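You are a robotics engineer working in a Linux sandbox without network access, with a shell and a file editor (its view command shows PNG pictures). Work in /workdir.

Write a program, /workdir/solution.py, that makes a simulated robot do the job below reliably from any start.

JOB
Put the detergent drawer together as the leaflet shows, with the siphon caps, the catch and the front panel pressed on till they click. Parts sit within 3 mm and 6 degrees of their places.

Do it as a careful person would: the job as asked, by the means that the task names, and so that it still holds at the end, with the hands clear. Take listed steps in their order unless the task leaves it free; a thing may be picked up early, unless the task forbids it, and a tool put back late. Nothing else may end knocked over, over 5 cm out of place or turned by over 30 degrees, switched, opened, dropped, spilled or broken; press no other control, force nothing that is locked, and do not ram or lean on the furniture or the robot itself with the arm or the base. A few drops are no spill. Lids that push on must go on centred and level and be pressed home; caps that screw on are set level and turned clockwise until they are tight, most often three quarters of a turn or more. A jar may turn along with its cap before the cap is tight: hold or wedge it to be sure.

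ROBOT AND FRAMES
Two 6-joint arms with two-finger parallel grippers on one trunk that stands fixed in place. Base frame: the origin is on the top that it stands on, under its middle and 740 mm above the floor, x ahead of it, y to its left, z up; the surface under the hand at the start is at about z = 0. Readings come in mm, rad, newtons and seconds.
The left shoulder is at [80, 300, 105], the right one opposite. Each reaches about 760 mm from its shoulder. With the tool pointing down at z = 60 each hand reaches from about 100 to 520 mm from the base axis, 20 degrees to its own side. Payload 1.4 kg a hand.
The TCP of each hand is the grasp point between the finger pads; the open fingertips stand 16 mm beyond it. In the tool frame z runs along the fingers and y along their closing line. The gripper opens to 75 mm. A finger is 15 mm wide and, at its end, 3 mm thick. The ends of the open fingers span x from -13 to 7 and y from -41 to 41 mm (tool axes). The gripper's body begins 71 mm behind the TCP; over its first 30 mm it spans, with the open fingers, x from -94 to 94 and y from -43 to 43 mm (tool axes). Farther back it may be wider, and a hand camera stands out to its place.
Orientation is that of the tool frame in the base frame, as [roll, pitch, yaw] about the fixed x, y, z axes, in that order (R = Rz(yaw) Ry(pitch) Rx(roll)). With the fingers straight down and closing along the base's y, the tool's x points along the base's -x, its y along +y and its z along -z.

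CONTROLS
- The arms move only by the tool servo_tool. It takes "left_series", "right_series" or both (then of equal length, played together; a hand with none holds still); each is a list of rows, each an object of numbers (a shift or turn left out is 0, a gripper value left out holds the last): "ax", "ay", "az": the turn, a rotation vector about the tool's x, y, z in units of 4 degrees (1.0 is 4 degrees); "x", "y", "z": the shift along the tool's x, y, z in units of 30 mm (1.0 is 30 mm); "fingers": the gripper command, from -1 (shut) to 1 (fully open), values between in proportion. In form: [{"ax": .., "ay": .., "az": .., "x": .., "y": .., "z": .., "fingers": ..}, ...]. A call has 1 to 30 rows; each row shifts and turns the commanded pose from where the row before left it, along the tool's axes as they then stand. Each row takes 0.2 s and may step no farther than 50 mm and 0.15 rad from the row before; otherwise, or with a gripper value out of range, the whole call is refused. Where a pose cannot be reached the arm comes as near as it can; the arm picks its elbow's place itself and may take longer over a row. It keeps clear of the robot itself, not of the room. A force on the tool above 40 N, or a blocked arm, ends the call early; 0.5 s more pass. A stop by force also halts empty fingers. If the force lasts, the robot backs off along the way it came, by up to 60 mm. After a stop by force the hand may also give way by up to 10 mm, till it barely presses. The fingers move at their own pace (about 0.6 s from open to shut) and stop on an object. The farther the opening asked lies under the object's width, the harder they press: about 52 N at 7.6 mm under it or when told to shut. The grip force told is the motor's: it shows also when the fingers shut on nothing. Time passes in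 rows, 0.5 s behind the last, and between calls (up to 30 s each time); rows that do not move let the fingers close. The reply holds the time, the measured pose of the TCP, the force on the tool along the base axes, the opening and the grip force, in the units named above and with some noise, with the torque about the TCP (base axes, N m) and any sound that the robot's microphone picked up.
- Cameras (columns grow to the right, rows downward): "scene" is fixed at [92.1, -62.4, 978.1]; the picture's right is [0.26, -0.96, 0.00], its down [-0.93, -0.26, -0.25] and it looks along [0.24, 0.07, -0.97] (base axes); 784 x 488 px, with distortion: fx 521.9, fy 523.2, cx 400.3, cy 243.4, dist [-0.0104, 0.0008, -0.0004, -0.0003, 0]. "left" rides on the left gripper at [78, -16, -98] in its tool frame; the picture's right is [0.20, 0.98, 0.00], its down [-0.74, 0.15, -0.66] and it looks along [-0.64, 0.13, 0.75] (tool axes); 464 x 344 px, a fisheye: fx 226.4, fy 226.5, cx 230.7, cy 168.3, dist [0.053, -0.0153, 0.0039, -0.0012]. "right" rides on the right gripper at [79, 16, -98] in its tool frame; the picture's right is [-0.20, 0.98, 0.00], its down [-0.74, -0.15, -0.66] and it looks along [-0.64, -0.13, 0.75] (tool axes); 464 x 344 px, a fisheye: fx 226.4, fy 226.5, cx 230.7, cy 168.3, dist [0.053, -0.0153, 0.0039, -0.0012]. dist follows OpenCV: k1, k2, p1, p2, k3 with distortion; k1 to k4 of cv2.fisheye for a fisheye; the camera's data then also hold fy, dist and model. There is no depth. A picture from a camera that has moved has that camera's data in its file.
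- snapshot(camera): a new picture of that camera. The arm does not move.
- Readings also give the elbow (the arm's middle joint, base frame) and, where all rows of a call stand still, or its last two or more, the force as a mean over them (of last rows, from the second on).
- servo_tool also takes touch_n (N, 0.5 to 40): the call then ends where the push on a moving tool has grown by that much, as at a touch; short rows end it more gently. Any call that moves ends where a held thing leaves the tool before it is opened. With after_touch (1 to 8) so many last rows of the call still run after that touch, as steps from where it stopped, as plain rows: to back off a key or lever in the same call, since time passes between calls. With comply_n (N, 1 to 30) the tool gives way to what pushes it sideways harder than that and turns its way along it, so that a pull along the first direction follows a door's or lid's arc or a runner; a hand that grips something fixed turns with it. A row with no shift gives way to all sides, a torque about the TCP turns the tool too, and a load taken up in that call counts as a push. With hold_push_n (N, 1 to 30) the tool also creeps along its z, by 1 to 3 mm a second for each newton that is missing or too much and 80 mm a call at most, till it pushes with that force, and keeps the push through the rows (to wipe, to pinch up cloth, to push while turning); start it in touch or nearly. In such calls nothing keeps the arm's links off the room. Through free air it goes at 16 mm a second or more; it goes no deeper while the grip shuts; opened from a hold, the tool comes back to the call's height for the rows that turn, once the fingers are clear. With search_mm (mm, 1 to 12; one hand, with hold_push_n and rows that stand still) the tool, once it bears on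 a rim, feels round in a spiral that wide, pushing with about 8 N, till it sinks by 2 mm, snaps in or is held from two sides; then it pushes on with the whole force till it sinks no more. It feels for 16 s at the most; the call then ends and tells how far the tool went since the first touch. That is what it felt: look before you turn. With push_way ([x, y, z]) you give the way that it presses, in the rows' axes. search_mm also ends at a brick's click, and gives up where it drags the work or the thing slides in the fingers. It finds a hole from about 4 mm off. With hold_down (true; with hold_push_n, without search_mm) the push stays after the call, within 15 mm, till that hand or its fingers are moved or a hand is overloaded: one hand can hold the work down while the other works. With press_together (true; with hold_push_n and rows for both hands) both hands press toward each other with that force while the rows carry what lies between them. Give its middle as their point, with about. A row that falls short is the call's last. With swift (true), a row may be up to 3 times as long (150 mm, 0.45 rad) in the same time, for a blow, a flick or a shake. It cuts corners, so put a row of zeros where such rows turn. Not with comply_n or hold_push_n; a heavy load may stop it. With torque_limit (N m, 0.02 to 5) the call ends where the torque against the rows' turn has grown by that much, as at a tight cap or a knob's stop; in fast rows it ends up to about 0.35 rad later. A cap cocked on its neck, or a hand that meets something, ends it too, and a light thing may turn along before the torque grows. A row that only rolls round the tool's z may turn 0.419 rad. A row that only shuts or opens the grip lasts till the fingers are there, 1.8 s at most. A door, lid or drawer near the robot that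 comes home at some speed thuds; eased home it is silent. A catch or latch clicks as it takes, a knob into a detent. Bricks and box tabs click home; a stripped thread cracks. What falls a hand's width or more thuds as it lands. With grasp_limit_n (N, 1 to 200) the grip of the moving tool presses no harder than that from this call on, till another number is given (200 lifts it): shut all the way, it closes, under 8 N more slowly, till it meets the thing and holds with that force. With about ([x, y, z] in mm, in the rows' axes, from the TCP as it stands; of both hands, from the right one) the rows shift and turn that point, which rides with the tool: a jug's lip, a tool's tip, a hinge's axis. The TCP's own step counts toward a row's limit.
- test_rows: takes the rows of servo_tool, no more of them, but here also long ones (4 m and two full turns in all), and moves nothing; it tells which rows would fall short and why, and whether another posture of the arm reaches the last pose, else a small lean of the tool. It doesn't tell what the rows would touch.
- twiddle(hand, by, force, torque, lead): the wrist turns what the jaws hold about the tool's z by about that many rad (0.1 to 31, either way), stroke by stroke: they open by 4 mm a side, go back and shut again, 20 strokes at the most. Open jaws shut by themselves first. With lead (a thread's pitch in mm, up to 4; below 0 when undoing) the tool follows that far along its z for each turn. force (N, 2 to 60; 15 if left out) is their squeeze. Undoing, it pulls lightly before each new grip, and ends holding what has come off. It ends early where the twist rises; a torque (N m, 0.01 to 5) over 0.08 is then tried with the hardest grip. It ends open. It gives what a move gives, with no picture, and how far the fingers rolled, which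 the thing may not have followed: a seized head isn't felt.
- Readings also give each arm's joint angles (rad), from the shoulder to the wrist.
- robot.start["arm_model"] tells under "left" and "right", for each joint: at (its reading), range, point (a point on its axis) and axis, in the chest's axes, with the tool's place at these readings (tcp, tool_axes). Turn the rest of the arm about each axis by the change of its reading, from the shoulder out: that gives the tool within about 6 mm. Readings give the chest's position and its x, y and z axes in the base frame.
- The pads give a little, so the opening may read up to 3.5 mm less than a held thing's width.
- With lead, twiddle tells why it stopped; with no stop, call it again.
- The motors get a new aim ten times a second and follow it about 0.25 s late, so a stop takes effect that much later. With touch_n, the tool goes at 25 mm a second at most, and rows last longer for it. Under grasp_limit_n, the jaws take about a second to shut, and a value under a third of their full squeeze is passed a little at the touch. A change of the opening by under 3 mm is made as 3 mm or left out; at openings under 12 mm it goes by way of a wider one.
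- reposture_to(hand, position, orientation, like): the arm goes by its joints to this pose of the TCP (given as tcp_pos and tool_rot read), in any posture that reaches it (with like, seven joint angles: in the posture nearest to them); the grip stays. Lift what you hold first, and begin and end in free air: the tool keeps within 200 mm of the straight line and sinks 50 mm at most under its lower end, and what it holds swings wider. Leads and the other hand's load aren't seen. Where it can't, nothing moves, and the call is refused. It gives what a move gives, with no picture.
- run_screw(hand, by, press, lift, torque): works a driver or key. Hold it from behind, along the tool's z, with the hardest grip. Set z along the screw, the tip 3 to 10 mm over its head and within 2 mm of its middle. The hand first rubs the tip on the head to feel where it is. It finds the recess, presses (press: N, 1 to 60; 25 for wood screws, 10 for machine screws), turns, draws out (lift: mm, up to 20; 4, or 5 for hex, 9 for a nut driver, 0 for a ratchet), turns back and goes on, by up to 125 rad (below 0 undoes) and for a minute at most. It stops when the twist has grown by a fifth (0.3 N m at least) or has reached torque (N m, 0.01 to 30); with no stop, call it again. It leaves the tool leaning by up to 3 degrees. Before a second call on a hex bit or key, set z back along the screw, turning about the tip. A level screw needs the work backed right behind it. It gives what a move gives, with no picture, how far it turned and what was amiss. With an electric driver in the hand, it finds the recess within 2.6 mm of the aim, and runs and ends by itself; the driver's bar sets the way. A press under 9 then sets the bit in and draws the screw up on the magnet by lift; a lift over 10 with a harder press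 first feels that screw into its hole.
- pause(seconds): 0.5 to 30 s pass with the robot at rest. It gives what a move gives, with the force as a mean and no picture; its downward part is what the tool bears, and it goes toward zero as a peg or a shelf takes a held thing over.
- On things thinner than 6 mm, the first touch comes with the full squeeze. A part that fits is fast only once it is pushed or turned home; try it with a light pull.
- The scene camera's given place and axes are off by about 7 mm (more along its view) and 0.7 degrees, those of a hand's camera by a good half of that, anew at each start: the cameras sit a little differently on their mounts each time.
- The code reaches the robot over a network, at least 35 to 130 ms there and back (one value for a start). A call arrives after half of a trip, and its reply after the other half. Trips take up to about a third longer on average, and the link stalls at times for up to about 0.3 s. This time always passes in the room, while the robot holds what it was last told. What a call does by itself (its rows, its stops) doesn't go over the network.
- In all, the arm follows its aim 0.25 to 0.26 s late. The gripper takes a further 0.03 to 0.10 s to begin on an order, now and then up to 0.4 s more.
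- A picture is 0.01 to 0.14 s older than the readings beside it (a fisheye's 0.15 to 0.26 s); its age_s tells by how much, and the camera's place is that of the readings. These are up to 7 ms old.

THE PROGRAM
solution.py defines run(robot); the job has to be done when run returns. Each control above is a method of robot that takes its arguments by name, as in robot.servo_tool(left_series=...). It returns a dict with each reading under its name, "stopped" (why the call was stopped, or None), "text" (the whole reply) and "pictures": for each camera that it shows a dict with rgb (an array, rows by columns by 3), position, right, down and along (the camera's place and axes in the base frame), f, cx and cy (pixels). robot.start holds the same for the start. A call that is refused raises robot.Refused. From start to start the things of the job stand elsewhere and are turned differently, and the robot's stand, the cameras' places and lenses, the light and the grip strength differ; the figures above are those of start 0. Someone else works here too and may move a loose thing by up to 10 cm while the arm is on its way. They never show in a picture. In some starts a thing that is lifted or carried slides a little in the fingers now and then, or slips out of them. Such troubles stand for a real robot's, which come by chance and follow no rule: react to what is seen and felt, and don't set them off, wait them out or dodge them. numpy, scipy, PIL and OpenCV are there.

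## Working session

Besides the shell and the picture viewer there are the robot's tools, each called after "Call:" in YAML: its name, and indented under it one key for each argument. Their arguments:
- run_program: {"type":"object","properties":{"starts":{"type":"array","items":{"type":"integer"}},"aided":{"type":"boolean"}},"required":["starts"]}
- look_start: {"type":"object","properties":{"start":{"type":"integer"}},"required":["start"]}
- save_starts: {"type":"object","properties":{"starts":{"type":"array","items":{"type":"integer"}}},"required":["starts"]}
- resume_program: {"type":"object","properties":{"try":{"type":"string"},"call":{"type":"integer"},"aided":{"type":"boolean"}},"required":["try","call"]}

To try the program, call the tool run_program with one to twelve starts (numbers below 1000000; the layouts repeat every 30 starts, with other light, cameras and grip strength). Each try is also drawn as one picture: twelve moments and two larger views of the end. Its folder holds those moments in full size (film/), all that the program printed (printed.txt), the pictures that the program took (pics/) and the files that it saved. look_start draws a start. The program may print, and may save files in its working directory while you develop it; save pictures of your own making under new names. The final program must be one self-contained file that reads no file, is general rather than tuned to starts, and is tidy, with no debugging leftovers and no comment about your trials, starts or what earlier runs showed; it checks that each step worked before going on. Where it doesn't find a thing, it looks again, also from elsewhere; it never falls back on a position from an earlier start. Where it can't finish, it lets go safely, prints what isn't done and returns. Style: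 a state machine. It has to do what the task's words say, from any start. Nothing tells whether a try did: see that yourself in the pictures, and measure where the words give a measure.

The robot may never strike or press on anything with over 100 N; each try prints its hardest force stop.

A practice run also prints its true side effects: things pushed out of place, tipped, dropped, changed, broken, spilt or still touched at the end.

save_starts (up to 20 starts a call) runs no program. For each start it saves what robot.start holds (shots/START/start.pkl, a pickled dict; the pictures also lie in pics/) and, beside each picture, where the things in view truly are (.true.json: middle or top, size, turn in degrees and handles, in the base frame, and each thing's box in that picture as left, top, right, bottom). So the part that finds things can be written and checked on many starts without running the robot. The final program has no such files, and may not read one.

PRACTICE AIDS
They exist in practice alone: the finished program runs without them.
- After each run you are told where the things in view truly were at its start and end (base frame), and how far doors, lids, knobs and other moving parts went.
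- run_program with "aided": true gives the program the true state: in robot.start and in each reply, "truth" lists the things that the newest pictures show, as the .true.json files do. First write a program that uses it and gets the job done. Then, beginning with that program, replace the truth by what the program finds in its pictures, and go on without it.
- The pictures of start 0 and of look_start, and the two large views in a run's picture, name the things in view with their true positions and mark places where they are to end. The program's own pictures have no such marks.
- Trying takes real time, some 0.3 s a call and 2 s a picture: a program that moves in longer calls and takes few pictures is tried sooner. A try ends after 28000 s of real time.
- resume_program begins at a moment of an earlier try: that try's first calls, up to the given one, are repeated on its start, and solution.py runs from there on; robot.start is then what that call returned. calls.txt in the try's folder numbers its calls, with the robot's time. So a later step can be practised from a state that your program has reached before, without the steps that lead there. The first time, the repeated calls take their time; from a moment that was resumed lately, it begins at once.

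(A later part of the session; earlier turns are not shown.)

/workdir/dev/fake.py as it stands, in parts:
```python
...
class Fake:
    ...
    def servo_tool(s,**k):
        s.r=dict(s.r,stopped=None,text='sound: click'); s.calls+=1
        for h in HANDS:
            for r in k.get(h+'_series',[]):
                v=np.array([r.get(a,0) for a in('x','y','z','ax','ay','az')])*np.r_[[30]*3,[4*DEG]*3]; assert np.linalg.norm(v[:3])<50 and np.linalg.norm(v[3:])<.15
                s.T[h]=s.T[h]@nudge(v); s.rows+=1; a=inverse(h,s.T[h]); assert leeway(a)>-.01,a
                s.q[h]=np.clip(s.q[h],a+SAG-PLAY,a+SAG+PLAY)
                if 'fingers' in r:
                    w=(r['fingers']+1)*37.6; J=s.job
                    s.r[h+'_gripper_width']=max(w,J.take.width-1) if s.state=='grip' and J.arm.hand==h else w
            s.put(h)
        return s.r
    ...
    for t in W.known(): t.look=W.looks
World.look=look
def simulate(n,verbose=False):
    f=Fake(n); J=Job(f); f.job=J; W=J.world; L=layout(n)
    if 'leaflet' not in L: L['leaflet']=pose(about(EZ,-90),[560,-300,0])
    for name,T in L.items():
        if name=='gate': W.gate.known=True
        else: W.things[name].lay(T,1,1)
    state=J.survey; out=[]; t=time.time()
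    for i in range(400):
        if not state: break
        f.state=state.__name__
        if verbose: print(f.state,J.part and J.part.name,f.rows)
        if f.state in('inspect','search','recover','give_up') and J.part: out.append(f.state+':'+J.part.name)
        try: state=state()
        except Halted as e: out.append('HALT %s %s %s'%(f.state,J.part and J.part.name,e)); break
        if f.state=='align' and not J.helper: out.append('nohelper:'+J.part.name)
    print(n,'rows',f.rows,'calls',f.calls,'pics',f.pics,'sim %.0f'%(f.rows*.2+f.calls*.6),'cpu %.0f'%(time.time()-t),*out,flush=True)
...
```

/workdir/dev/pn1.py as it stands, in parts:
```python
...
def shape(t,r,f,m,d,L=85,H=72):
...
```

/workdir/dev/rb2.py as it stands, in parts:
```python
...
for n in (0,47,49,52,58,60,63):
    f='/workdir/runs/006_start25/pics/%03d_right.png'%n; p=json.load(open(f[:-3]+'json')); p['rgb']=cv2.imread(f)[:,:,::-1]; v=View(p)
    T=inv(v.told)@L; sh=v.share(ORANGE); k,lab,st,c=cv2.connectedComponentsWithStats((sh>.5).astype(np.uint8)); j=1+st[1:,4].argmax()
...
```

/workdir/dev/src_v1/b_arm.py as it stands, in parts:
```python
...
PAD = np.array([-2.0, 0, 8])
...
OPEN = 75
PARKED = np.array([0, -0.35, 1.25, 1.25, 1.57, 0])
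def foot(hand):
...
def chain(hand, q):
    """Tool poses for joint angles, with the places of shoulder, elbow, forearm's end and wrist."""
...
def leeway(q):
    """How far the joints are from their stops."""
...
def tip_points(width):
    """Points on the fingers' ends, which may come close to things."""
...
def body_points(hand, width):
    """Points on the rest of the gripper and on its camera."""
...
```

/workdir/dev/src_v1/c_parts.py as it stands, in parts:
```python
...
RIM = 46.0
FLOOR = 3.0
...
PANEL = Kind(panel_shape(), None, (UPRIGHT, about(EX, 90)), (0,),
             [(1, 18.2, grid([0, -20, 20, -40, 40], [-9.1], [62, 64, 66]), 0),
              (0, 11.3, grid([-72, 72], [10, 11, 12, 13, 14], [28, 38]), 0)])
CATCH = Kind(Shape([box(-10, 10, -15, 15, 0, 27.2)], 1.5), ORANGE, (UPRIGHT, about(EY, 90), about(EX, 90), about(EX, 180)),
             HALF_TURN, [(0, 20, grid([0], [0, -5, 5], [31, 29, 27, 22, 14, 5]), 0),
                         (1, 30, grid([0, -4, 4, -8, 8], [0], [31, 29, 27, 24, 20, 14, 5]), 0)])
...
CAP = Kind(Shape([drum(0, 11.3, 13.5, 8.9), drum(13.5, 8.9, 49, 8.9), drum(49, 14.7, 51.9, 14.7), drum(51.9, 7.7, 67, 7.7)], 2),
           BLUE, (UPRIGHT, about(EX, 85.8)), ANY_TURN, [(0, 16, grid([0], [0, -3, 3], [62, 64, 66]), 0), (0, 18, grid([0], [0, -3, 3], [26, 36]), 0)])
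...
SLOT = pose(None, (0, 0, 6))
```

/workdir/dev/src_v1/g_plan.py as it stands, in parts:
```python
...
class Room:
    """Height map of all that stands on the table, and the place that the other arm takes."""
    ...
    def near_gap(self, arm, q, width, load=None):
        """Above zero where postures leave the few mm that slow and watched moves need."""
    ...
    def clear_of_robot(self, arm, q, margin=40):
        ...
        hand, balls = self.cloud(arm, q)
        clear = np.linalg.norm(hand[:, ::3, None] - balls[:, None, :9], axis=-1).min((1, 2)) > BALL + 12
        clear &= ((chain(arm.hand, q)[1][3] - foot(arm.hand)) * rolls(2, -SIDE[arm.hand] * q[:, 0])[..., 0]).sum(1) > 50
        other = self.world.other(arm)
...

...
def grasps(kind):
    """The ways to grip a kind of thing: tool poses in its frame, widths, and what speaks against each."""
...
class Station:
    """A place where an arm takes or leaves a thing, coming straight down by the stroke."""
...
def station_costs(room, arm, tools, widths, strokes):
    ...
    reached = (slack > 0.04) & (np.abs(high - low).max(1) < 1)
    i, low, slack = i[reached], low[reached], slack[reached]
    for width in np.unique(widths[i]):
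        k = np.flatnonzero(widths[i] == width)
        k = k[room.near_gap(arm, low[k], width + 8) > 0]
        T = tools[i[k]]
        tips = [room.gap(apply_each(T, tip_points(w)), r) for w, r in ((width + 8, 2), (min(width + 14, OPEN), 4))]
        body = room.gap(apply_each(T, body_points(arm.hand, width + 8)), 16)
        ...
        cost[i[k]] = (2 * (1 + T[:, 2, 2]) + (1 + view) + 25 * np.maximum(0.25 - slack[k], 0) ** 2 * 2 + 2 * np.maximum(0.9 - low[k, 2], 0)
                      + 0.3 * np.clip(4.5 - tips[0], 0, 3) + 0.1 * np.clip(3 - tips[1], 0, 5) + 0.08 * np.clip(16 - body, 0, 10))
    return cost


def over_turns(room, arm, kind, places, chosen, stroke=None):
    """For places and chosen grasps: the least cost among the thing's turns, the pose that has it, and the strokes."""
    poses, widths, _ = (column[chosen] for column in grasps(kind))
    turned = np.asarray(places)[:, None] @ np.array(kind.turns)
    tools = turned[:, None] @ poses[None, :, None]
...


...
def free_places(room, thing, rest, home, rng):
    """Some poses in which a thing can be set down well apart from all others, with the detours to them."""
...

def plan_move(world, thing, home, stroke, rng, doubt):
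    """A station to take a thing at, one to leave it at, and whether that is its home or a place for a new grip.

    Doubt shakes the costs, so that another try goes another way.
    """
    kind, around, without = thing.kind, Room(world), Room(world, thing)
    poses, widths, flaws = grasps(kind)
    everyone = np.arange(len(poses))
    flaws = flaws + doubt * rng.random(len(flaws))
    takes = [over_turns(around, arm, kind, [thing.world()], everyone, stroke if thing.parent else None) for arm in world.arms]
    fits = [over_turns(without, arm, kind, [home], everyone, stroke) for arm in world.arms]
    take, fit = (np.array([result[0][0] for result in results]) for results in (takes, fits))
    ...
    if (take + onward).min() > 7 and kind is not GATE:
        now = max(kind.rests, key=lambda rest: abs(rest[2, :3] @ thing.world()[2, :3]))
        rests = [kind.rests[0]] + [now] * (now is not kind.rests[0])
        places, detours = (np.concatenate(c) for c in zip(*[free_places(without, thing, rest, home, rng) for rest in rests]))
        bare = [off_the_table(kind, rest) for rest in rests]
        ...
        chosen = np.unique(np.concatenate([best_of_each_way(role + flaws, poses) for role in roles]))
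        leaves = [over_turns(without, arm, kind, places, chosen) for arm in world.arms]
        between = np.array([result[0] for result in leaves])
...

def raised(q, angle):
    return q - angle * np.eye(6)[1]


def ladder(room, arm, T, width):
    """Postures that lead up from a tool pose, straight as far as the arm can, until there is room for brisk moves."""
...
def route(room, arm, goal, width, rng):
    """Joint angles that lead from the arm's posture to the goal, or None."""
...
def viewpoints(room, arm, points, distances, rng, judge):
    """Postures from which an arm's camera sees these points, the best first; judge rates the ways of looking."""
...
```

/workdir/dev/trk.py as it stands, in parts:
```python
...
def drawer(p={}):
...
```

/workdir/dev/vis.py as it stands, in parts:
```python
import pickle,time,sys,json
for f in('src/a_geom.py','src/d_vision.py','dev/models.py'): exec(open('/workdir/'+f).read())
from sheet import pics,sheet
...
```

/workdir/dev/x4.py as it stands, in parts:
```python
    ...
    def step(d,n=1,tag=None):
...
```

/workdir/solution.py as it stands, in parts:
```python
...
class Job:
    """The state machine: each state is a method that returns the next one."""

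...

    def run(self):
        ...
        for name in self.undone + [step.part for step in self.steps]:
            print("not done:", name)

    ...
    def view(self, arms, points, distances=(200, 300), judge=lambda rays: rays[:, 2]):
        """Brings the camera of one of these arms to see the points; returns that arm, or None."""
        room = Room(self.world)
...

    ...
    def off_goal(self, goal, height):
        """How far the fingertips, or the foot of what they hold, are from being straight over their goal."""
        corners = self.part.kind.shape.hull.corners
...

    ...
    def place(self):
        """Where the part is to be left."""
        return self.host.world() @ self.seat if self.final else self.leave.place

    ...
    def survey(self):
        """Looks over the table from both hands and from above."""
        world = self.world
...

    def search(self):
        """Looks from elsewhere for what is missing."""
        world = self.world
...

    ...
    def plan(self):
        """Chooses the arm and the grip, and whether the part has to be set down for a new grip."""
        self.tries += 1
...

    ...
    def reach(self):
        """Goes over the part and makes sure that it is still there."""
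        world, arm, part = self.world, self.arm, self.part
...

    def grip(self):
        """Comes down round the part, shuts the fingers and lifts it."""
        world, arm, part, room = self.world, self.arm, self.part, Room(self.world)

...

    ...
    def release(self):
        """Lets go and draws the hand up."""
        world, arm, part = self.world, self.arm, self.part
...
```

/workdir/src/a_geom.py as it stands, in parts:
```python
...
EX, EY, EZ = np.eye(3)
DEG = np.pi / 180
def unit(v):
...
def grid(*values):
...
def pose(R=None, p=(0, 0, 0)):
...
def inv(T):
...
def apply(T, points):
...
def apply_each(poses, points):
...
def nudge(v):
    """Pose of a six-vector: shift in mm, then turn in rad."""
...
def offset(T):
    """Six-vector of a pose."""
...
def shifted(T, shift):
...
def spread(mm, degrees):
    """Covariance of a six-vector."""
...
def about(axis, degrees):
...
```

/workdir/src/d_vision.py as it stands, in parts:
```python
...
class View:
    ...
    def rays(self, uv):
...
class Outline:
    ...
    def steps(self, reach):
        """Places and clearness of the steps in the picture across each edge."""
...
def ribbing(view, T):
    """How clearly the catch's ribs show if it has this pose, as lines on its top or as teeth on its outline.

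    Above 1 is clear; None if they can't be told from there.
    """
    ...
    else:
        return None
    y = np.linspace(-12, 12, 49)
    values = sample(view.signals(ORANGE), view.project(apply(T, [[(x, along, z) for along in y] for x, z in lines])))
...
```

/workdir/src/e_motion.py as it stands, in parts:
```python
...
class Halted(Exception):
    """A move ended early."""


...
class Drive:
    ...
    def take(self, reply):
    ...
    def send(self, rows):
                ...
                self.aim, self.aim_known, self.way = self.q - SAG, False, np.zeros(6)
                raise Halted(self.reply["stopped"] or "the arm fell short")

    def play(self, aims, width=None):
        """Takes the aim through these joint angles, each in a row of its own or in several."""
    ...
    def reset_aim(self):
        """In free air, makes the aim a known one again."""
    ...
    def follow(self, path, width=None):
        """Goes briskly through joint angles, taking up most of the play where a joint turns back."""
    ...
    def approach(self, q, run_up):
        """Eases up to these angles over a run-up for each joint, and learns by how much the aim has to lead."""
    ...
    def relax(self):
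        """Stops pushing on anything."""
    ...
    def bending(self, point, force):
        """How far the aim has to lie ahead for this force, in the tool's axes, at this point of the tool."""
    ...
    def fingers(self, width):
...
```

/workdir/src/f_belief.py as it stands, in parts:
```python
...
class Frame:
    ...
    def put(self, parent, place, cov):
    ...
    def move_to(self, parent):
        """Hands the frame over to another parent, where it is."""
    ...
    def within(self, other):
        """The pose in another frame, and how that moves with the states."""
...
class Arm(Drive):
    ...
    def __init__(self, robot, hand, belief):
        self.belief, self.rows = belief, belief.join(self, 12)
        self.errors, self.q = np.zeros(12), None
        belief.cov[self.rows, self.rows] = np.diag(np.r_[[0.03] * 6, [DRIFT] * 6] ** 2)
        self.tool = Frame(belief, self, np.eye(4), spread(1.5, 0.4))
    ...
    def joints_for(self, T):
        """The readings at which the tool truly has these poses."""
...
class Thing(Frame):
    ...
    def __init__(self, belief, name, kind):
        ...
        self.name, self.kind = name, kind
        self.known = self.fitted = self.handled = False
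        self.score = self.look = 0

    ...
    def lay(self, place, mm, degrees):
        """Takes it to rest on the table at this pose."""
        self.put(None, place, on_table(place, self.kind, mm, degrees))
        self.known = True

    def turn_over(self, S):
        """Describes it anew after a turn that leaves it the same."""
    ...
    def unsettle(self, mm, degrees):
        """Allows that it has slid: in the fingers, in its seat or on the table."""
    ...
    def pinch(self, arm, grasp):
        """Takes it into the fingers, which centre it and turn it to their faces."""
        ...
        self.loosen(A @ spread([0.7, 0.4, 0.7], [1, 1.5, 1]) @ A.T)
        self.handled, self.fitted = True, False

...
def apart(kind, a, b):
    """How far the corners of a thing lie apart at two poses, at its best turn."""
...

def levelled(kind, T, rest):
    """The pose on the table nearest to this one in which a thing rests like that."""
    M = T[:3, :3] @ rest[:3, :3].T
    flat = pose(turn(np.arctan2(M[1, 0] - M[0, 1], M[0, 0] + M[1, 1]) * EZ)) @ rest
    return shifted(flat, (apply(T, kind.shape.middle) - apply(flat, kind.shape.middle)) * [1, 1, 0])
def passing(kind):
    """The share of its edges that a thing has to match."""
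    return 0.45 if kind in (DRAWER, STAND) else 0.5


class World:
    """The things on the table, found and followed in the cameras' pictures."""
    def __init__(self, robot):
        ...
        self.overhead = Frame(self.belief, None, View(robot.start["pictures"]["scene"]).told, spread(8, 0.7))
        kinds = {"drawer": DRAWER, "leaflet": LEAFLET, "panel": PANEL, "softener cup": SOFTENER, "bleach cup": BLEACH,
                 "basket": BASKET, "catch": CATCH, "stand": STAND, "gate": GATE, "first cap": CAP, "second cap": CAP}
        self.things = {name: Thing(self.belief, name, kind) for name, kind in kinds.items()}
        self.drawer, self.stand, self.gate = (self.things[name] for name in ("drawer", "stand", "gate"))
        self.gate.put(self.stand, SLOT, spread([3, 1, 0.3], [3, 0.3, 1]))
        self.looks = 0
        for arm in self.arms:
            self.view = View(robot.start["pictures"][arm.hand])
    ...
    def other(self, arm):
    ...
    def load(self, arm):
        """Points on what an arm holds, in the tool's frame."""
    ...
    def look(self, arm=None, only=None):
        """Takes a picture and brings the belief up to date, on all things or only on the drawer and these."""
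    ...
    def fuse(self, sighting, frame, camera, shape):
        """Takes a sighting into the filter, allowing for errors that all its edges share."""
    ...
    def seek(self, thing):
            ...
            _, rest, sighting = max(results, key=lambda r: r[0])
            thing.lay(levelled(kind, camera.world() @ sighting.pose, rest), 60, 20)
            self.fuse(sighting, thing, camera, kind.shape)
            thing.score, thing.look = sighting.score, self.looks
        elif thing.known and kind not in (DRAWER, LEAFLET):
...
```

```bash
cd /workdir; python3 - <<'E'
def sub(f,a,b,n=1):
    s=open(f).read(); assert s.count(a)>=1,(f,a); open(f,'w').write(s.replace(a,b) if n==0 else s.replace(a,b,n))
B='src/b_arm.py'
s=open(B).read().rstrip('\n')+'''


def from_line(points, a, b):
    """For each set of points, its least distance from the line between two others."""
    a, along = a[..., None, :], (b - a)[..., None, :]
    share = np.clip(((points - a) * along).sum(-1) / (along * along).sum(-1), 0, 1)
    return np.linalg.norm(points - a - share[..., None] * along, axis=-1).min(-1)


def own_gap(hand, q):
    """Above zero where the hand keeps the distance that the robot demands from its own upper arm and its post."""
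    T, (shoulder, elbow, _, _) = chain(hand, q)
    body = apply_each(T, body_points(hand, OPEN))
    return np.minimum(from_line(body, foot(hand) * [1, 1, 0], foot(hand)) - 64, from_line(body, shoulder, elbow) - 49)


'''
open(B,'w').write(s)
G='src/g_plan.py'
sub(G,'''        clear &= ((chain(arm.hand, q)''','''        clear &= own_gap(arm.hand, q) > -2
        clear &= ((chain(arm.hand, q)''')
sub(G,'''    i, low, slack = i[reached], low[reached], slack[reached]
''','''    i, low, high, slack = i[reached], low[reached], high[reached], slack[reached]
''')
sub(G,'''        T = tools[i[k]]
''','''        own = np.minimum(own_gap(arm.hand, low[k]), own_gap(arm.hand, high[k]))
        k, own = k[own > 0], own[own > 0]
        T = tools[i[k]]
''')
sub(G,'''0.08 * np.clip(16 - body, 0, 10))
''','''0.08 * np.clip(16 - body, 0, 10)
                      + 0.06 * np.maximum(20 - own, 0) + 3 * np.maximum(low[k, 2] - 2.4, 0)
                      + sum(3 * np.exp(-((low[k] - q) ** 2).sum(1) / 0.3 ** 2) for q in arm.shunned))
''')
sub(G,'''def over_turns(room, arm, kind, places, chosen, stroke=None):
    """For places and chosen grasps: the least cost among the thing's turns, the pose that has it, and the strokes."""
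    poses, widths, _ = (column[chosen] for column in grasps(kind))
''','''def over_turns(room, arm, kind, places, poses, widths, stroke=None):
    """For places and grasps: the least cost among the thing's turns, the pose that has it, and the strokes."""
''')
sub(G,'''def plan_move(world, thing, home, stroke, rng, doubt):
    """A station to take a thing at, one to leave it at, and whether that is its home or a place for a new grip.

    Doubt shakes the costs, so that another try goes another way.
    """
''','''def plan_move(world, thing, home, stroke, rng):
    """A station to take a thing at, one to leave it at, and whether that is its home or a place for a new grip."""
''')
sub(G,'''    everyone = np.arange(len(poses))
    flaws = flaws + doubt * rng.random(len(flaws))
''','')
sub(G,'[thing.world()], everyone,','[thing.world()], poses, widths,')
sub(G,'[home], everyone,','[home], poses, widths,')
sub(G,'places, chosen) for','places, poses[chosen], widths[chosen]) for')
sub(G,'''        now = max(kind.rests, key=lambda rest: abs(rest[2, :3] @ thing.world()[2, :3]))
        rests = [kind.rests[0]] + [now] * (now is not kind.rests[0])
''','''        rests = kind.rests[:1] + [nearest_rest(kind, thing.world(), kind.rests[1:])] * (len(kind.rests) > 1 and thing.world()[2, 2] < 0.9)
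''')
sub(G,'''def raised(q, angle):''','''def plan_set_down(world, arm, thing, width, rng):
    """A station at which an arm can stand or lay what it holds on the table."""
    kind, room, grasp = thing.kind, Room(world), inv(thing.pose)
    rests = [np.eye(4), nearest_rest(kind, thing.world(), kind.rests)]
    places, detours = (np.concatenate(c) for c in zip(*[free_places(room, thing, rest, thing.world(), rng) for rest in rests]))
    costs, turned, strokes = (column[:, 0] for column in over_turns(room, arm, kind, places, grasp[None], np.array([width])))
    i = (costs + detours / 500).argmin()
    return Station(arm, grasp, width, costs[i], turned[i], strokes[i]) if np.isfinite(costs[i]) else None


def raised(q, angle):''')
F='src/f_belief.py'
sub(F,'''def levelled(kind, T, rest):''','''def nearest_rest(kind, T, rests):
    """Of some ways to rest on the table, the one nearest to a pose."""
    return max(rests, key=lambda rest: max(rest[2, :3] @ (T @ S)[2, :3] for S in kind.turns))


def nearest_turn(kind, T, wanted):
    """The turn that leaves a thing the same and brings its pose nearest to the wanted one."""
    return max(kind.turns, key=lambda S: np.trace((T @ S)[:3, :3].T @ wanted[:3, :3]))


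def levelled(kind, T, rest):''')
sub(F,'''    M = T[:3, :3] @ rest[:3, :3].T
''','''    rest = max((rest @ S for S in kind.turns), key=lambda turned: turned[2, :3] @ T[2, :3])
    M = T[:3, :3] @ rest[:3, :3].T
''')
sub(F,'''        self.errors, self.q = np.zeros(12), None
''','''        self.errors, self.q, self.shunned = np.zeros(12), None, []
''')
sub(F,'''        self.known = self.fitted = self.handled = False
''','''        self.known = self.fitted = self.handled = self.oriented = False
''')
sub(F,'''        self.known = True

    def turn_over''','''        self.known, self.oriented = True, self.kind is not CATCH

    def turn_over''')
sub(F,'''            thing.lay(levelled(kind, camera.world() @ sighting.pose, rest), 60, 20)
            self.fuse(sighting, thing, camera, kind.shape)
''','''            before = thing.world()
            thing.lay(levelled(kind, camera.world() @ sighting.pose, rest), 60, 20)
            self.fuse(sighting, thing, camera, kind.shape)
            thing.turn_over(nearest_turn(kind, thing.world(), before))
''')
sub(F,'''        self.gate.put(self.stand, SLOT, spread([3, 1, 0.3], [3, 0.3, 1]))
''','''        self.gate.put(self.stand, SLOT, spread([3, 1, 0.3], [3, 0.3, 1]))
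        self.gate.oriented = True
''')
M='src/e_motion.py'
sub(M,'''    """A move ended early."""
''','''    """An arm's move ended early, or has no way."""

    def __init__(self, arm, reason):
        super().__init__("%s arm: %s" % (arm.hand, reason))
        self.arm = arm
''')
sub(M,'''Halted(self.reply["stopped"] or "the arm fell short")''','''Halted(self, self.reply["stopped"] or "it fell short")''')
E
cat > src/h_job.py <<'E'
# ---------------------------------------------------------------- the job

class Step:
    """A part, what it goes into, its place there, and how high above that it begins to fit closely."""

    def __init__(self, part, host, home, entry, clicks=False):
        self.part, self.host, self.home, self.entry, self.clicks = part, host, pose(None, home), entry, clicks


STEPS = [Step("panel", "drawer", (0, -120.8, 0), RIM, True),
         Step("catch", "drawer", (36.45, 92.2, 34), RIM - 34, True),
         Step("gate", "drawer", (-29.5, 65.3, FLOOR), RIM - FLOOR),
         Step("basket", "drawer", (-29.5, -76.5, FLOOR), RIM - FLOOR),
         Step("bleach cup", "drawer", (36.5, 26.7, FLOOR), RIM - FLOOR),
         Step("softener cup", "drawer", (36.5, -61.5, FLOOR), RIM - FLOOR),
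         Step("first cap", "bleach cup", (0, 0, 4.5), 28, True),
         Step("second cap", "softener cup", (0, 0, 4.5), 28, True)]

OVER_OWN_SIDE = np.array([-0.70, -0.25, 1.95, 1.2, 0.7, 1.8])
OVER_MIDDLE = np.array([0.63, 0, 1.4, 1.3, 1.32, 1.45])
ASIDE = PARKED - 0.6 * np.eye(6)[0]
HOVER = 4.0
PRESSES = (8, 13, 18, 23, 28, 32, 36)  # N
MOST_PLANS, MOST_TAPS, MOST_HALTS = 14, 12, 30

# The way of the panel's lower hook: outward, backward and upward from its place, and the panel's tilt. It comes down
# beside the drawer's plate, nudges that from the front, slips in behind it, and takes the drawer along till both fit.
HOOKING = [(10, -3.5, RIM + HOVER, 6), (10, -3.5, 37, 6), (10, 3.5, 37, 6), (-3, 6, 37, 6), (-4, 8, 33, 0), (-4, 8, 26, 0)]


class Job:
    """The state machine: each state is a method that returns the next one."""

    def __init__(self, robot):
        self.world, self.rng = World(robot), np.random.default_rng(0)
        self.steps, self.undone = list(STEPS), []
        self.step = self.part = self.host = self.arm = self.helper = self.halted = None
        self.plans = self.taps = self.halts = 0

    def run(self):
        state = self.survey
        while state:
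            try:
                state = state()
            except Halted as halt:
                print("halted:", halt)
                self.halted, self.halts = halt.arm, self.halts + 1
                state = self.recover if self.halts < MOST_HALTS else None
        for name in self.undone + [step.part for step in self.steps]:
            print("not done:", name)

    # -- moves that the states share

    def travel(self, arm, goal, width=None):
        """Takes an arm to a posture, over all that is in the way; false if there is no way."""
        if not arm.aim_known:
            arm.reset_aim()
        path = route(Room(self.world), arm, goal, OPEN if self.world.load(arm) is None else round(arm.width), self.rng)
        if path is not None:
            arm.follow(path, width)
        return path is not None

    def park(self, arm):
        if np.abs(arm.q - ASIDE).max() > 0.1:
            self.travel(arm, ASIDE, 0)

    def go_over(self, tool, width):
        """Takes the working hand high above a tool pose; false if there is no way."""
        arm, held = self.arm, self.part.held()
        self.park(self.world.other(arm))
        return self.travel(arm, ladder(Room(self.world), arm, tool, width)[-1], None if held else width)

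    def descend(self, tool, width):
        """Comes down briskly from high above a tool pose."""
        above = ladder(Room(self.world), self.arm, tool, width)
        self.arm.follow(above[::-2] + above[:1], None if self.part.held() else width)

    def rise(self, arm):
        arm.follow(ladder(Room(self.world), arm, arm.tool.world(), round(arm.width))[1:])

    def shun(self, tool):
        """Makes later plans keep away from the posture for a tool pose."""
        self.arm.shunned.append(self.arm.joints_for(tool))

    def view(self, arms, points, distances=(200, 300), judge=lambda rays: rays[:, 2]):
        """Brings the camera of one of these arms to see the points; returns that arm, or None."""
        room = Room(self.world)
        views = [(cost, q, arm) for arm in arms for cost, q in viewpoints(room, arm, points, distances, self.rng, judge)]
        return next((arm for _, q, arm in sorted(views, key=lambda view: view[0]) if self.travel(arm, q, 0)), None)

    def around(self, point):
        return [t for t in self.world.things.values() if t is self.part or np.linalg.norm((t.middle() - point)[:2]) < 150 + t.kind.shape.radius]

    def come_down(self, goal, height, watched, tolerance, helper=None):
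        """Brings the tool to this height over its goal, looking and correcting; false if the goal moves or is missed."""
        arm, first = self.arm, goal()
        run_up = arm.run_up(shifted(first, height * EZ))
        for extra in (2.5 * (arm.gain > 0.7), 0, 0, 0):
            arm.approach(arm.joints_for(shifted(goal(), (height + extra) * EZ)), run_up)
            for camera in (arm, helper) if helper else (arm,):
                self.world.look(camera, watched)
            if not self.part.known or np.linalg.norm(goal()[:3, 3] - first[:3, 3]) > 12 or self.part.held() and not self.holds():
                return False
            if self.beside(goal()) < tolerance:
                return True
        return self.beside(goal()) < 3

    def beside(self, goal):
        """How far the fingertips, or the foot of what they hold, are from being straight over their goal."""
        corners = self.part.kind.shape.hull.corners
        points = apply(self.part.pose, corners[corners[:, 2] < 1]) if self.part.held() else tip_points(20)[::8]
        return np.linalg.norm((apply(self.arm.tool.world(), points) - apply(goal, points))[:, :2], axis=1).max()

    def glide(self, start, end, pace):
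        """Moves the tool along the line between two poses, by so many mm a row."""
        move = offset(inv(start) @ end)
        shares = np.linspace(0, 1, int(np.linalg.norm(move * [1, 1, 1, 120, 120, 120]) / pace) + 2)[1:]
        self.arm.glide(self.arm.joints_for(np.array([start @ nudge(move * share) for share in shares])))

    def sink(self, goal, height, pace):
        """Lowers the tool to this height over its goal; returns the height that it gets to."""
        self.glide(shifted(goal, self.height_over(goal) * EZ), shifted(goal, height * EZ), pace)
        return self.height_over(goal)

    def height_over(self, goal):
        return apply(self.arm.tool.world(), PAD)[2] - apply(goal, PAD)[2]

    def opening(self, tool):
        """The widest useful opening that fits at a tool pose, or None."""
        room, q = Room(self.world), self.arm.joints_for(tool)
        gaps = {width: room.near_gap(self.arm, q, width) for width in np.minimum(self.width + np.array([20, 14, 10, 7]), OPEN)}
        return next((width for width, gap in gaps.items() if gap > min(max(gaps.values()) - 0.1, 0) and gap > -2), None)

    def holds(self):
        return max(self.width - 4.5, 0.8) < self.arm.width < self.width + 3

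    def place(self):
        """Where the part is to be left."""
        return self.host.world() @ self.seat if self.final else self.leave.place

    def tool_at_place(self):
        return self.place() @ inv(self.part.pose)

    def tool_hooking(self, outward, backward, upward, tilt):
        """The tool's pose for a point on the way of the panel's lower hook."""
        hook = pose(None, (72 * self.side, 0, 0))
        moved = pose(about(EY, tilt * self.side), (outward * self.side, backward, upward))
        return self.place() @ hook @ moved @ inv(hook) @ inv(self.part.pose)

    def room_at(self, tool):
        """Above zero if the arm can have this tool pose with what it holds."""
        arm, q = self.arm, self.arm.joints_for(tool)
        return min(100 * leeway(q), Room(self.world).near_gap(arm, q, round(arm.width)) + 3, own_gap(arm.hand, q) + 3)

    # -- the states

    def survey(self):
        """Looks over the table from both hands and from above."""
        world = self.world
        for arm in world.arms:
            arm.follow([raised(arm.q, arm.q[1] + 0.25), OVER_OWN_SIDE], 0)
        for camera in (None, *world.arms):
            world.look(camera)
        for arm in world.arms:
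            arm.follow([OVER_MIDDLE])
            world.look(arm)
            arm.follow([ASIDE])
        world.look()
        return self.search

    def search(self):
        """Looks from elsewhere for what is missing."""
        world = self.world
        wanted = [self.part] if self.part else list(world.things.values())
        spots = np.array(grid((420, 160), (-150, 150, -450, 450), [20])) + self.rng.normal(size=(8, 3)) * [30, 30, 0]
        if self.part:
            spots = np.vstack([self.part.middle() * [1, 1, 0] + 20 * EZ] * 2 + [spots])
            spots = spots[np.argsort(np.linalg.norm(spots - spots[0], axis=1))][:6]
            for arm in world.arms:
                self.park(arm)
            world.look()
        for spot in spots:
            if all(thing.known for thing in wanted):
                break
            world.look(self.view(world.arms, spot[None], (280, 380)))
        return self.plan if self.part else self.next_step

    def next_step(self):
        if not self.steps:
            return self.finish
        self.step, self.plans = self.steps[0], 0
        self.part, self.host = self.world.things[self.step.part], self.world.things[self.step.host]
        for arm in self.world.arms:
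            arm.shunned = []
        return self.plan if self.host.known and (self.host.fitted or self.host is self.world.drawer) else self.give_up

    def give_up(self):
        self.undone.append(self.steps.pop(0).part)
        return self.next_step

    def plan(self):
        """Chooses the arm and the grip, and whether the part has to be set down for a new grip."""
        part, home = self.part, self.step.home
        self.plans += 1 if part.known else 3
        if self.plans > MOST_PLANS:
            return self.give_up
        if not part.known:
            return self.search
        if not part.oriented:
            return self.find_ribs
        plan = plan_move(self.world, part, self.host.world() @ home, self.host.kind.shape.high[2] - home[2, 3] + 12, self.rng)
        if plan is None:
            return self.inspect
        self.take, self.leave, self.final = plan
        self.arm, self.grasp, self.width = self.take.arm, self.take.grasp, self.take.width
        self.seat, self.taps, self.helper = inv(self.host.world()) @ self.leave.place, 0, None
        part.turn_over(inv(part.world()) @ self.take.place)
        return self.reach

    def inspect(self):
        """Has a closer look at the part and at what stands round it."""
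        self.world.look(self.view(self.world.arms, apply(self.part.world(), self.part.kind.surface)))
        return self.plan

    def find_ribs(self):
        """Finds out which end of the catch has the ribs."""
        world, part = self.world, self.part
        middle = pose(None, part.kind.shape.middle)
        ways = [middle @ pose(about(EX, angle)) @ inv(middle) for angle in (0, 90, 180, 270)]
        scores, rays_used = np.zeros(4), np.zeros((1, 3))
        for _ in range(4):
            T = part.world()
            lying, along = abs(T[2, 0]) > 0.9, T[:3, 1] if abs(T[2, 1]) < 0.7 else T[:3, 2]
            arm = self.view(world.arms, apply(T, part.kind.surface), (150, 240), lambda rays: (rays @ rays_used.T > 0.985).sum(1)
                            + (5 * rays[:, 2] if lying else 4 * np.abs(rays[:, 2] + 0.65) - 2 * np.abs(rays @ along)))
            world.look(arm, [part])
            if not part.known:
                return self.plan
            if apart(part.kind, T, part.world()) > 12:
                scores[:] = 0
            if arm and world.seen(part):
                rays_used = np.vstack([rays_used, unit(part.middle() - arm.camera.world()[:3, 3])])
                scores = np.maximum(scores, [ribbing(world.view, part.within(arm.camera)[0] @ way) for way in ways])
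            if scores.max() > max(0.8, 2 * np.sort(scores)[-2]):
                break
        else:
            scores += [0.8 * ((part.world() @ way)[2, 2] < -0.9) for way in ways]
        T = part.world() @ ways[scores.argmax()]
        if scores.argmax():
            part.lay(levelled(part.kind, T, nearest_rest(part.kind, T, part.kind.rests)), 1.5, 2)
        part.oriented = True
        return self.plan

    def reach(self):
        """Goes over the part and makes sure that it is still there."""
        world, part = self.world, self.part
        before = part.world()
        if not self.go_over(before @ self.grasp, OPEN):
            self.shun(before @ self.grasp)
            return self.plan
        world.look(self.arm, self.around(part.middle()))
        if not world.seen(part):
            return self.inspect
        return self.grip if part.oriented and apart(part.kind, before, part.world()) < 12 else self.plan

    def grip(self):
        """Comes down round the part, shuts the fingers and lifts it."""
        world, arm, part = self.world, self.arm, self.part

        def goal():
            return part.world() @ self.grasp

        width = self.opening(goal())
        if width is None:
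            return self.plan
        self.descend(shifted(goal(), (self.take.stroke + 6) * EZ), width)
        if self.come_down(goal, self.take.stroke - 2, [part], 1.6) and part.oriented:
            self.sink(goal(), 0.3, 5)
            world.look(arm, [part])
            if 1 < self.height_over(goal()) < 12:
                self.sink(goal(), -0.3, 2)
            if abs(self.height_over(goal())) < 3 and self.beside(goal()) < 4:
                arm.fingers(max(self.width - 8, 0))
                if self.holds():
                    part.pinch(arm, self.grasp)
                    self.rise(arm)
                    return self.carry
                arm.fingers(width)
            self.shun(goal())
            part.unsettle(3, 5)
        self.rise(arm)
        world.look(arm, [part])
        return self.plan

    def carry(self):
        """Takes the part over its place, and sees whether it can still be left there."""
        world, arm, part = self.world, self.arm, self.part
        world.look(arm, [part])
        before = self.tool_at_place()
        if self.holds() and self.room_at(before) > 0 and self.go_over(before, round(arm.width)):
            part.unsettle(0.5, 1)
            world.look(arm, self.around(self.place()[:3, 3]))
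            free = self.final or Room(world).gap(apply(self.place(), part.kind.surface), 7) > -0.5
            if self.holds() and free and self.room_at(self.tool_at_place()) > 0:
                if np.linalg.norm(self.tool_at_place()[:3, 3] - before[:3, 3]) > 15:
                    return self.carry
                return self.watch if self.final else self.set_down
        return self.put_away if self.holds() else self.lose

    def put_away(self):
        """Gives up the place that was planned for the part in the hand, and finds it one on the table."""
        self.shun(self.tool_at_place())
        self.plans += 1
        self.leave, self.final = plan_set_down(self.world, self.arm, self.part, self.width, self.rng), False
        if self.leave is None or self.plans > 2 * MOST_PLANS:
            return self.lower_here
        return self.carry

    def lower_here(self):
        """Lowers the part onto whatever is below it."""
        arm = self.arm
        gap = Room(self.world).gap(apply(arm.tool.world(), np.vstack([self.world.load(arm), tip_points(OPEN)])), 2)
        self.sink(shifted(arm.tool.world(), -gap * EZ), 0, 5)
        return self.release

    def set_down(self):
        """Stands or lays the part on the table."""
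        self.descend(shifted(self.tool_at_place(), 20 * EZ), round(self.arm.width))
        self.come_down(self.tool_at_place, 9, [self.part], 3)
        if not self.holds():
            return self.lose
        self.sink(self.tool_at_place(), -2, 2.5)
        return self.release

    def watch(self):
        """Comes down near the seat, and has the other hand's camera watch from the side."""
        world, arm, part = self.world, self.arm, self.part
        self.descend(shifted(self.tool_at_place(), (self.step.entry + (26 if part.kind is CAP else 16)) * EZ), round(arm.width))
        own = unit((part.middle() - arm.camera.world()[:3, 3]) * [1, 1, 0])
        points = apply(shifted(part.world(), -12 * EZ), part.kind.surface)
        self.helper = self.view([world.other(arm)], points, (200, 330), lambda rays: 2 * (rays @ own) ** 2 + 2 * (rays[:, 2] + 0.6) ** 2)
        if self.helper:
            world.look(self.helper, [part, self.host])
        arm.clicked = False
        return self.hook if part.kind is PANEL else self.enter

    def enter(self):
        """Lines the part up and tries its seat lightly; each time a little farther off the aim."""
        aside = about(EZ, 137.5 * self.taps)[:, 0] * 0.55 * np.sqrt(max(self.taps - 1, 0))

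        def goal():
            return shifted(self.tool_at_place(), aside)

        if not self.come_down(goal, self.step.entry + HOVER, [self.part, self.host], 0.9, self.helper):
            return self.start_over
        if self.sink(goal(), self.step.entry - 8, 2.5) < self.step.entry - 2.2:
            return self.lower
        self.taps += 1
        self.world.drawer.unsettle(0.5, 0.3)
        self.part.unsettle(0.3, 0.7)
        return self.enter if self.taps < MOST_TAPS else self.start_over

    def hook(self):
        """Hooks the panel over one end of the drawer's plate, then levels it over the other end."""
        world, arm, rooms = self.world, self.arm, {}
        for self.side in (1, -1):
            low = self.tool_hooking(*HOOKING[1])
            corner = apply(low @ self.part.pose, grid([85 * self.side], (-20, 10), [0]))
            rooms[self.side] = min(self.room_at(low), Room(world, world.drawer).gap(corner, 7), 10) + self.rng.random()
        self.side = max(rooms, key=rooms.get)
        self.glide(arm.tool.world(), shifted(self.tool_hooking(*HOOKING[0]), 10 * EZ), 8)
        if not self.come_down(lambda: self.tool_hooking(*HOOKING[0]), 0, [self.part], 1.5, self.helper):
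            return self.start_over
        way = [self.tool_hooking(*point) for point in HOOKING]
        for start, end in zip(way, way[1:]):
            self.glide(start, end, 2.5)
            if self.height_over(end) > 4.5:
                break
        world.drawer.unsettle(5, 2)
        world.look(arm, [self.part])
        self.taps += 2
        return self.lower if self.height_over(way[-1]) < 4.5 else self.start_over

    def start_over(self):
        """Lifts the part clear of its seat for another try."""
        self.taps += 1
        self.world.drawer.unsettle(2, 1)
        self.part.unsettle(1, 2)
        self.rise(self.arm)
        return self.carry if self.taps < MOST_TAPS else self.put_away

    def lower(self):
        """Slides the part down its seat."""
        tool = self.arm.tool.world()
        height = self.sink(shifted(tool, -self.height_over(self.tool_at_place()) * EZ), -3, 3)
        if not self.holds():
            return self.lose
        if height > 5:
            self.taps += 2
            return self.start_over
        return self.press if self.step.clicks else self.release

    def press(self):
        """Pushes the part straight down, harder and harder, until it clicks."""
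        arm = self.arm
        rest, tool = arm.aim, arm.tool.world()
        per_newton = arm.bending(PAD, -tool[2, :3]) + 0.1 * (arm.joints_for(shifted(tool, -EZ)) - arm.q)
        force = 0
        for more in PRESSES:
            if arm.clicked:
                break
            arm.play([rest + f * per_newton for f in np.linspace(force, more, 3)[1:]])
            force = more
        arm.play([rest + f * per_newton for f in np.linspace(force, 0, 4)[1:]])
        if arm.clicked:
            return self.release
        self.taps += 3
        return self.start_over

    def release(self):
        """Lets go and draws the hand up."""
        world, arm, part = self.world, self.arm, self.part
        arm.relax()
        if self.final:
            world.drawer.unsettle(1.5, 0.7)
            world.look(arm, [part])
            part.put(self.host, self.seat, spread(1.5, 2))
            part.fitted = True
        else:
            part.lay(levelled(part.kind, part.world(), nearest_rest(part.kind, part.world(), part.kind.rests)), 3, 4)
        arm.fingers(self.opening(arm.tool.world()) or self.width + 8)
        self.rise(arm)
        world.drawer.unsettle(0.5, 0.3)
        world.look(arm, [part])
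        return self.check if self.final else self.plan

    def check(self):
        """Sees whether the part sits where it belongs; what has clicked does."""
        world, part = self.world, self.part
        seen = world.seen(part)
        if not self.step.clicks and (self.helper or not seen):
            world.look(self.helper or self.view(world.arms, apply(part.world(), part.kind.surface)), [part])
        error = offset(inv(self.seat) @ part.pose)
        part.fitted = self.step.clicks or np.linalg.norm(error[:3]) < 2.6 and np.linalg.norm(error[3:]) < 5 * DEG
        if not part.fitted:
            return self.plan
        self.steps.pop(0)
        return self.next_step

    def lose(self):
        """The part has left the fingers."""
        self.part.move_to(None)
        self.part.known = False
        self.rise(self.arm)
        return self.search

    def recover(self):
        """After a halt: gets clear, with the part if it is still held, and avoids that posture from now on."""
        arm = self.halted
        arm.shunned.append(arm.q)
        if self.part and self.part.parent is arm.tool:
            if not self.holds():
                return self.lose
            if self.final and self.step.clicks and arm.clicked:
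                return self.release
            self.taps += 3
            return self.start_over
        self.rise(arm)
        if not self.part:
            return self.search
        if self.part.held():
            return self.start_over
        return self.check if self.part.fitted and self.steps[:1] == [self.step] else self.inspect if self.steps else self.finish

    def finish(self):
        for arm in self.world.arms:
            self.park(arm)
        self.world.look()


def run(robot):
    Job(robot).run()
E
python3 - <<'E'
def sub(f,a,b,n=1):
    s=open(f).read(); assert s.count(a)>=1,(f,a); open(f,'w').write(s.replace(a,b) if n==0 else s.replace(a,b,n))
import os; os.chdir('/workdir')
sub('src/d_vision.py',"Above 1 is clear; None if they can't be told from there.","Above 1 is clear; zero if they can't be told from there.")
sub('src/d_vision.py',"        return None\n    y =","        return 0\n    y =")
sub('src/f_belief.py',"        self.handled, self.fitted = True, False","        self.handled, self.fitted, arm.clicked = True, False, False")
sub('src/h_job.py',"        arm.clicked = False\n","")
f='dev/fake.py'
sub(f,"text='sound: click'","text='heard: snap' if s.state=='press' else ''")
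sub(f,"if s.state=='grip' and J.arm.hand==h else w","if s.state=='grip' and J.arm.hand==h else w")
sub(f,"World.look=look","World.look=look\nimport builtins\ndef ribbing(view,T):\n    ribbing.n=getattr(ribbing,'n',-1)+1; return 2.0*(ribbing.n%4==0)\nJob.find_ribs.__globals__['ribbing']=ribbing")
sub(f,"if f.state in('inspect','search','recover','give_up') and J.part","if f.state in('inspect','search','recover','give_up','put_away','start_over','lose','lower_here') and J.part")
sub(f,"if f.state=='align' and not J.helper","if f.state=='reach' and state.__name__=='plan': out.append('noway:'+J.part.name)\n        if f.state=='grip' and state.__name__=='plan': out.append('nogrip:'+J.part.name)\n        if f.state=='watch' and not J.helper")
E
cd dev; (timeout 500 python3 fake.py 'range(0,15)' > /tmp/f1.txt 2>&1 &  timeout 500 python3 fake.py 'range(15,30)' > /tmp/f2.txt 2>&1; wait); cat /tmp/f1.txt /tmp/f2.txt | cut -c1-330
```

```text
Traceback (most recent call last):
  File "/workdir/dev/fake.py", line 50, in <module>
    for n in eval(sys.argv[1]): simulate(n,len(sys.argv)>2)
                                ~~~~~~~~^^^^^^^^^^^^^^^^^^^
  File "/workdir/dev/fake.py", line 43, in simulate
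    try: state=state()
               ~~~~~^^
  File "/workdir/src/h_job.py", line 211, in plan
    plan = plan_move(self.world, part, self.host.world() @ home, self.host.kind.shape.high[2] - home[2, 3] + 12, self.rng)
  File "/workdir/src/g_plan.py", line 176, in plan_move
    rests = kind.rests[:1] + [nearest_rest(kind, thing.world(), kind.rests[1:])] * (len(kind.rests) > 1 and thing.world()[2, 2] < 0.9)
                             ~~~~~~~~~~~~~~~~~~~~~~~~~~~~~~~~~~~~~~~~~~~~~~~~~~~~^~~~~~~~~~~~~~~~~~~~~~~~~~~~~~~~~~~~~~~~~~~~~~~~~~~~~
TypeError: can't multiply sequence by non-int of type 'numpy.bool'
Traceback (most recent call last):
  File "/workdir/dev/fake.py", line 50, in <module>
    for n in eval(sys.argv[1]): simulate(n,len(sys.argv)>2)
                                ~~~~~~~~^^^^^^^^^^^^^^^^^^^
  File "/workdir/dev/fake.py", line 43, in simulate
    try: state=state()
               ~~~~~^^
  File "/workdir/src/h_job.py", line 211, in plan
    plan = plan_move(self.world, part, self.host.world() @ home, self.host.kind.shape.high[2] - home[2, 3] + 12, self.rng)
  File "/workdir/src/g_plan.py", line 176, in plan_move
    rests = kind.rests[:1] + [nearest_rest(kind, thing.world(), kind.rests[1:])] * (len(kind.rests) > 1 and thing.world()[2, 2] < 0.9)
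                             ~~~~~~~~~~~~~~~~~~~~~~~~~~~~~~~~~~~~~~~~~~~~~~~~~~~~^~~~~~~~~~~~~~~~~~~~~~~~~~~~~~~~~~~~~~~~~~~~~~~~~~~~~
TypeError: can't multiply sequence by non-int of type 'numpy.bool'
```

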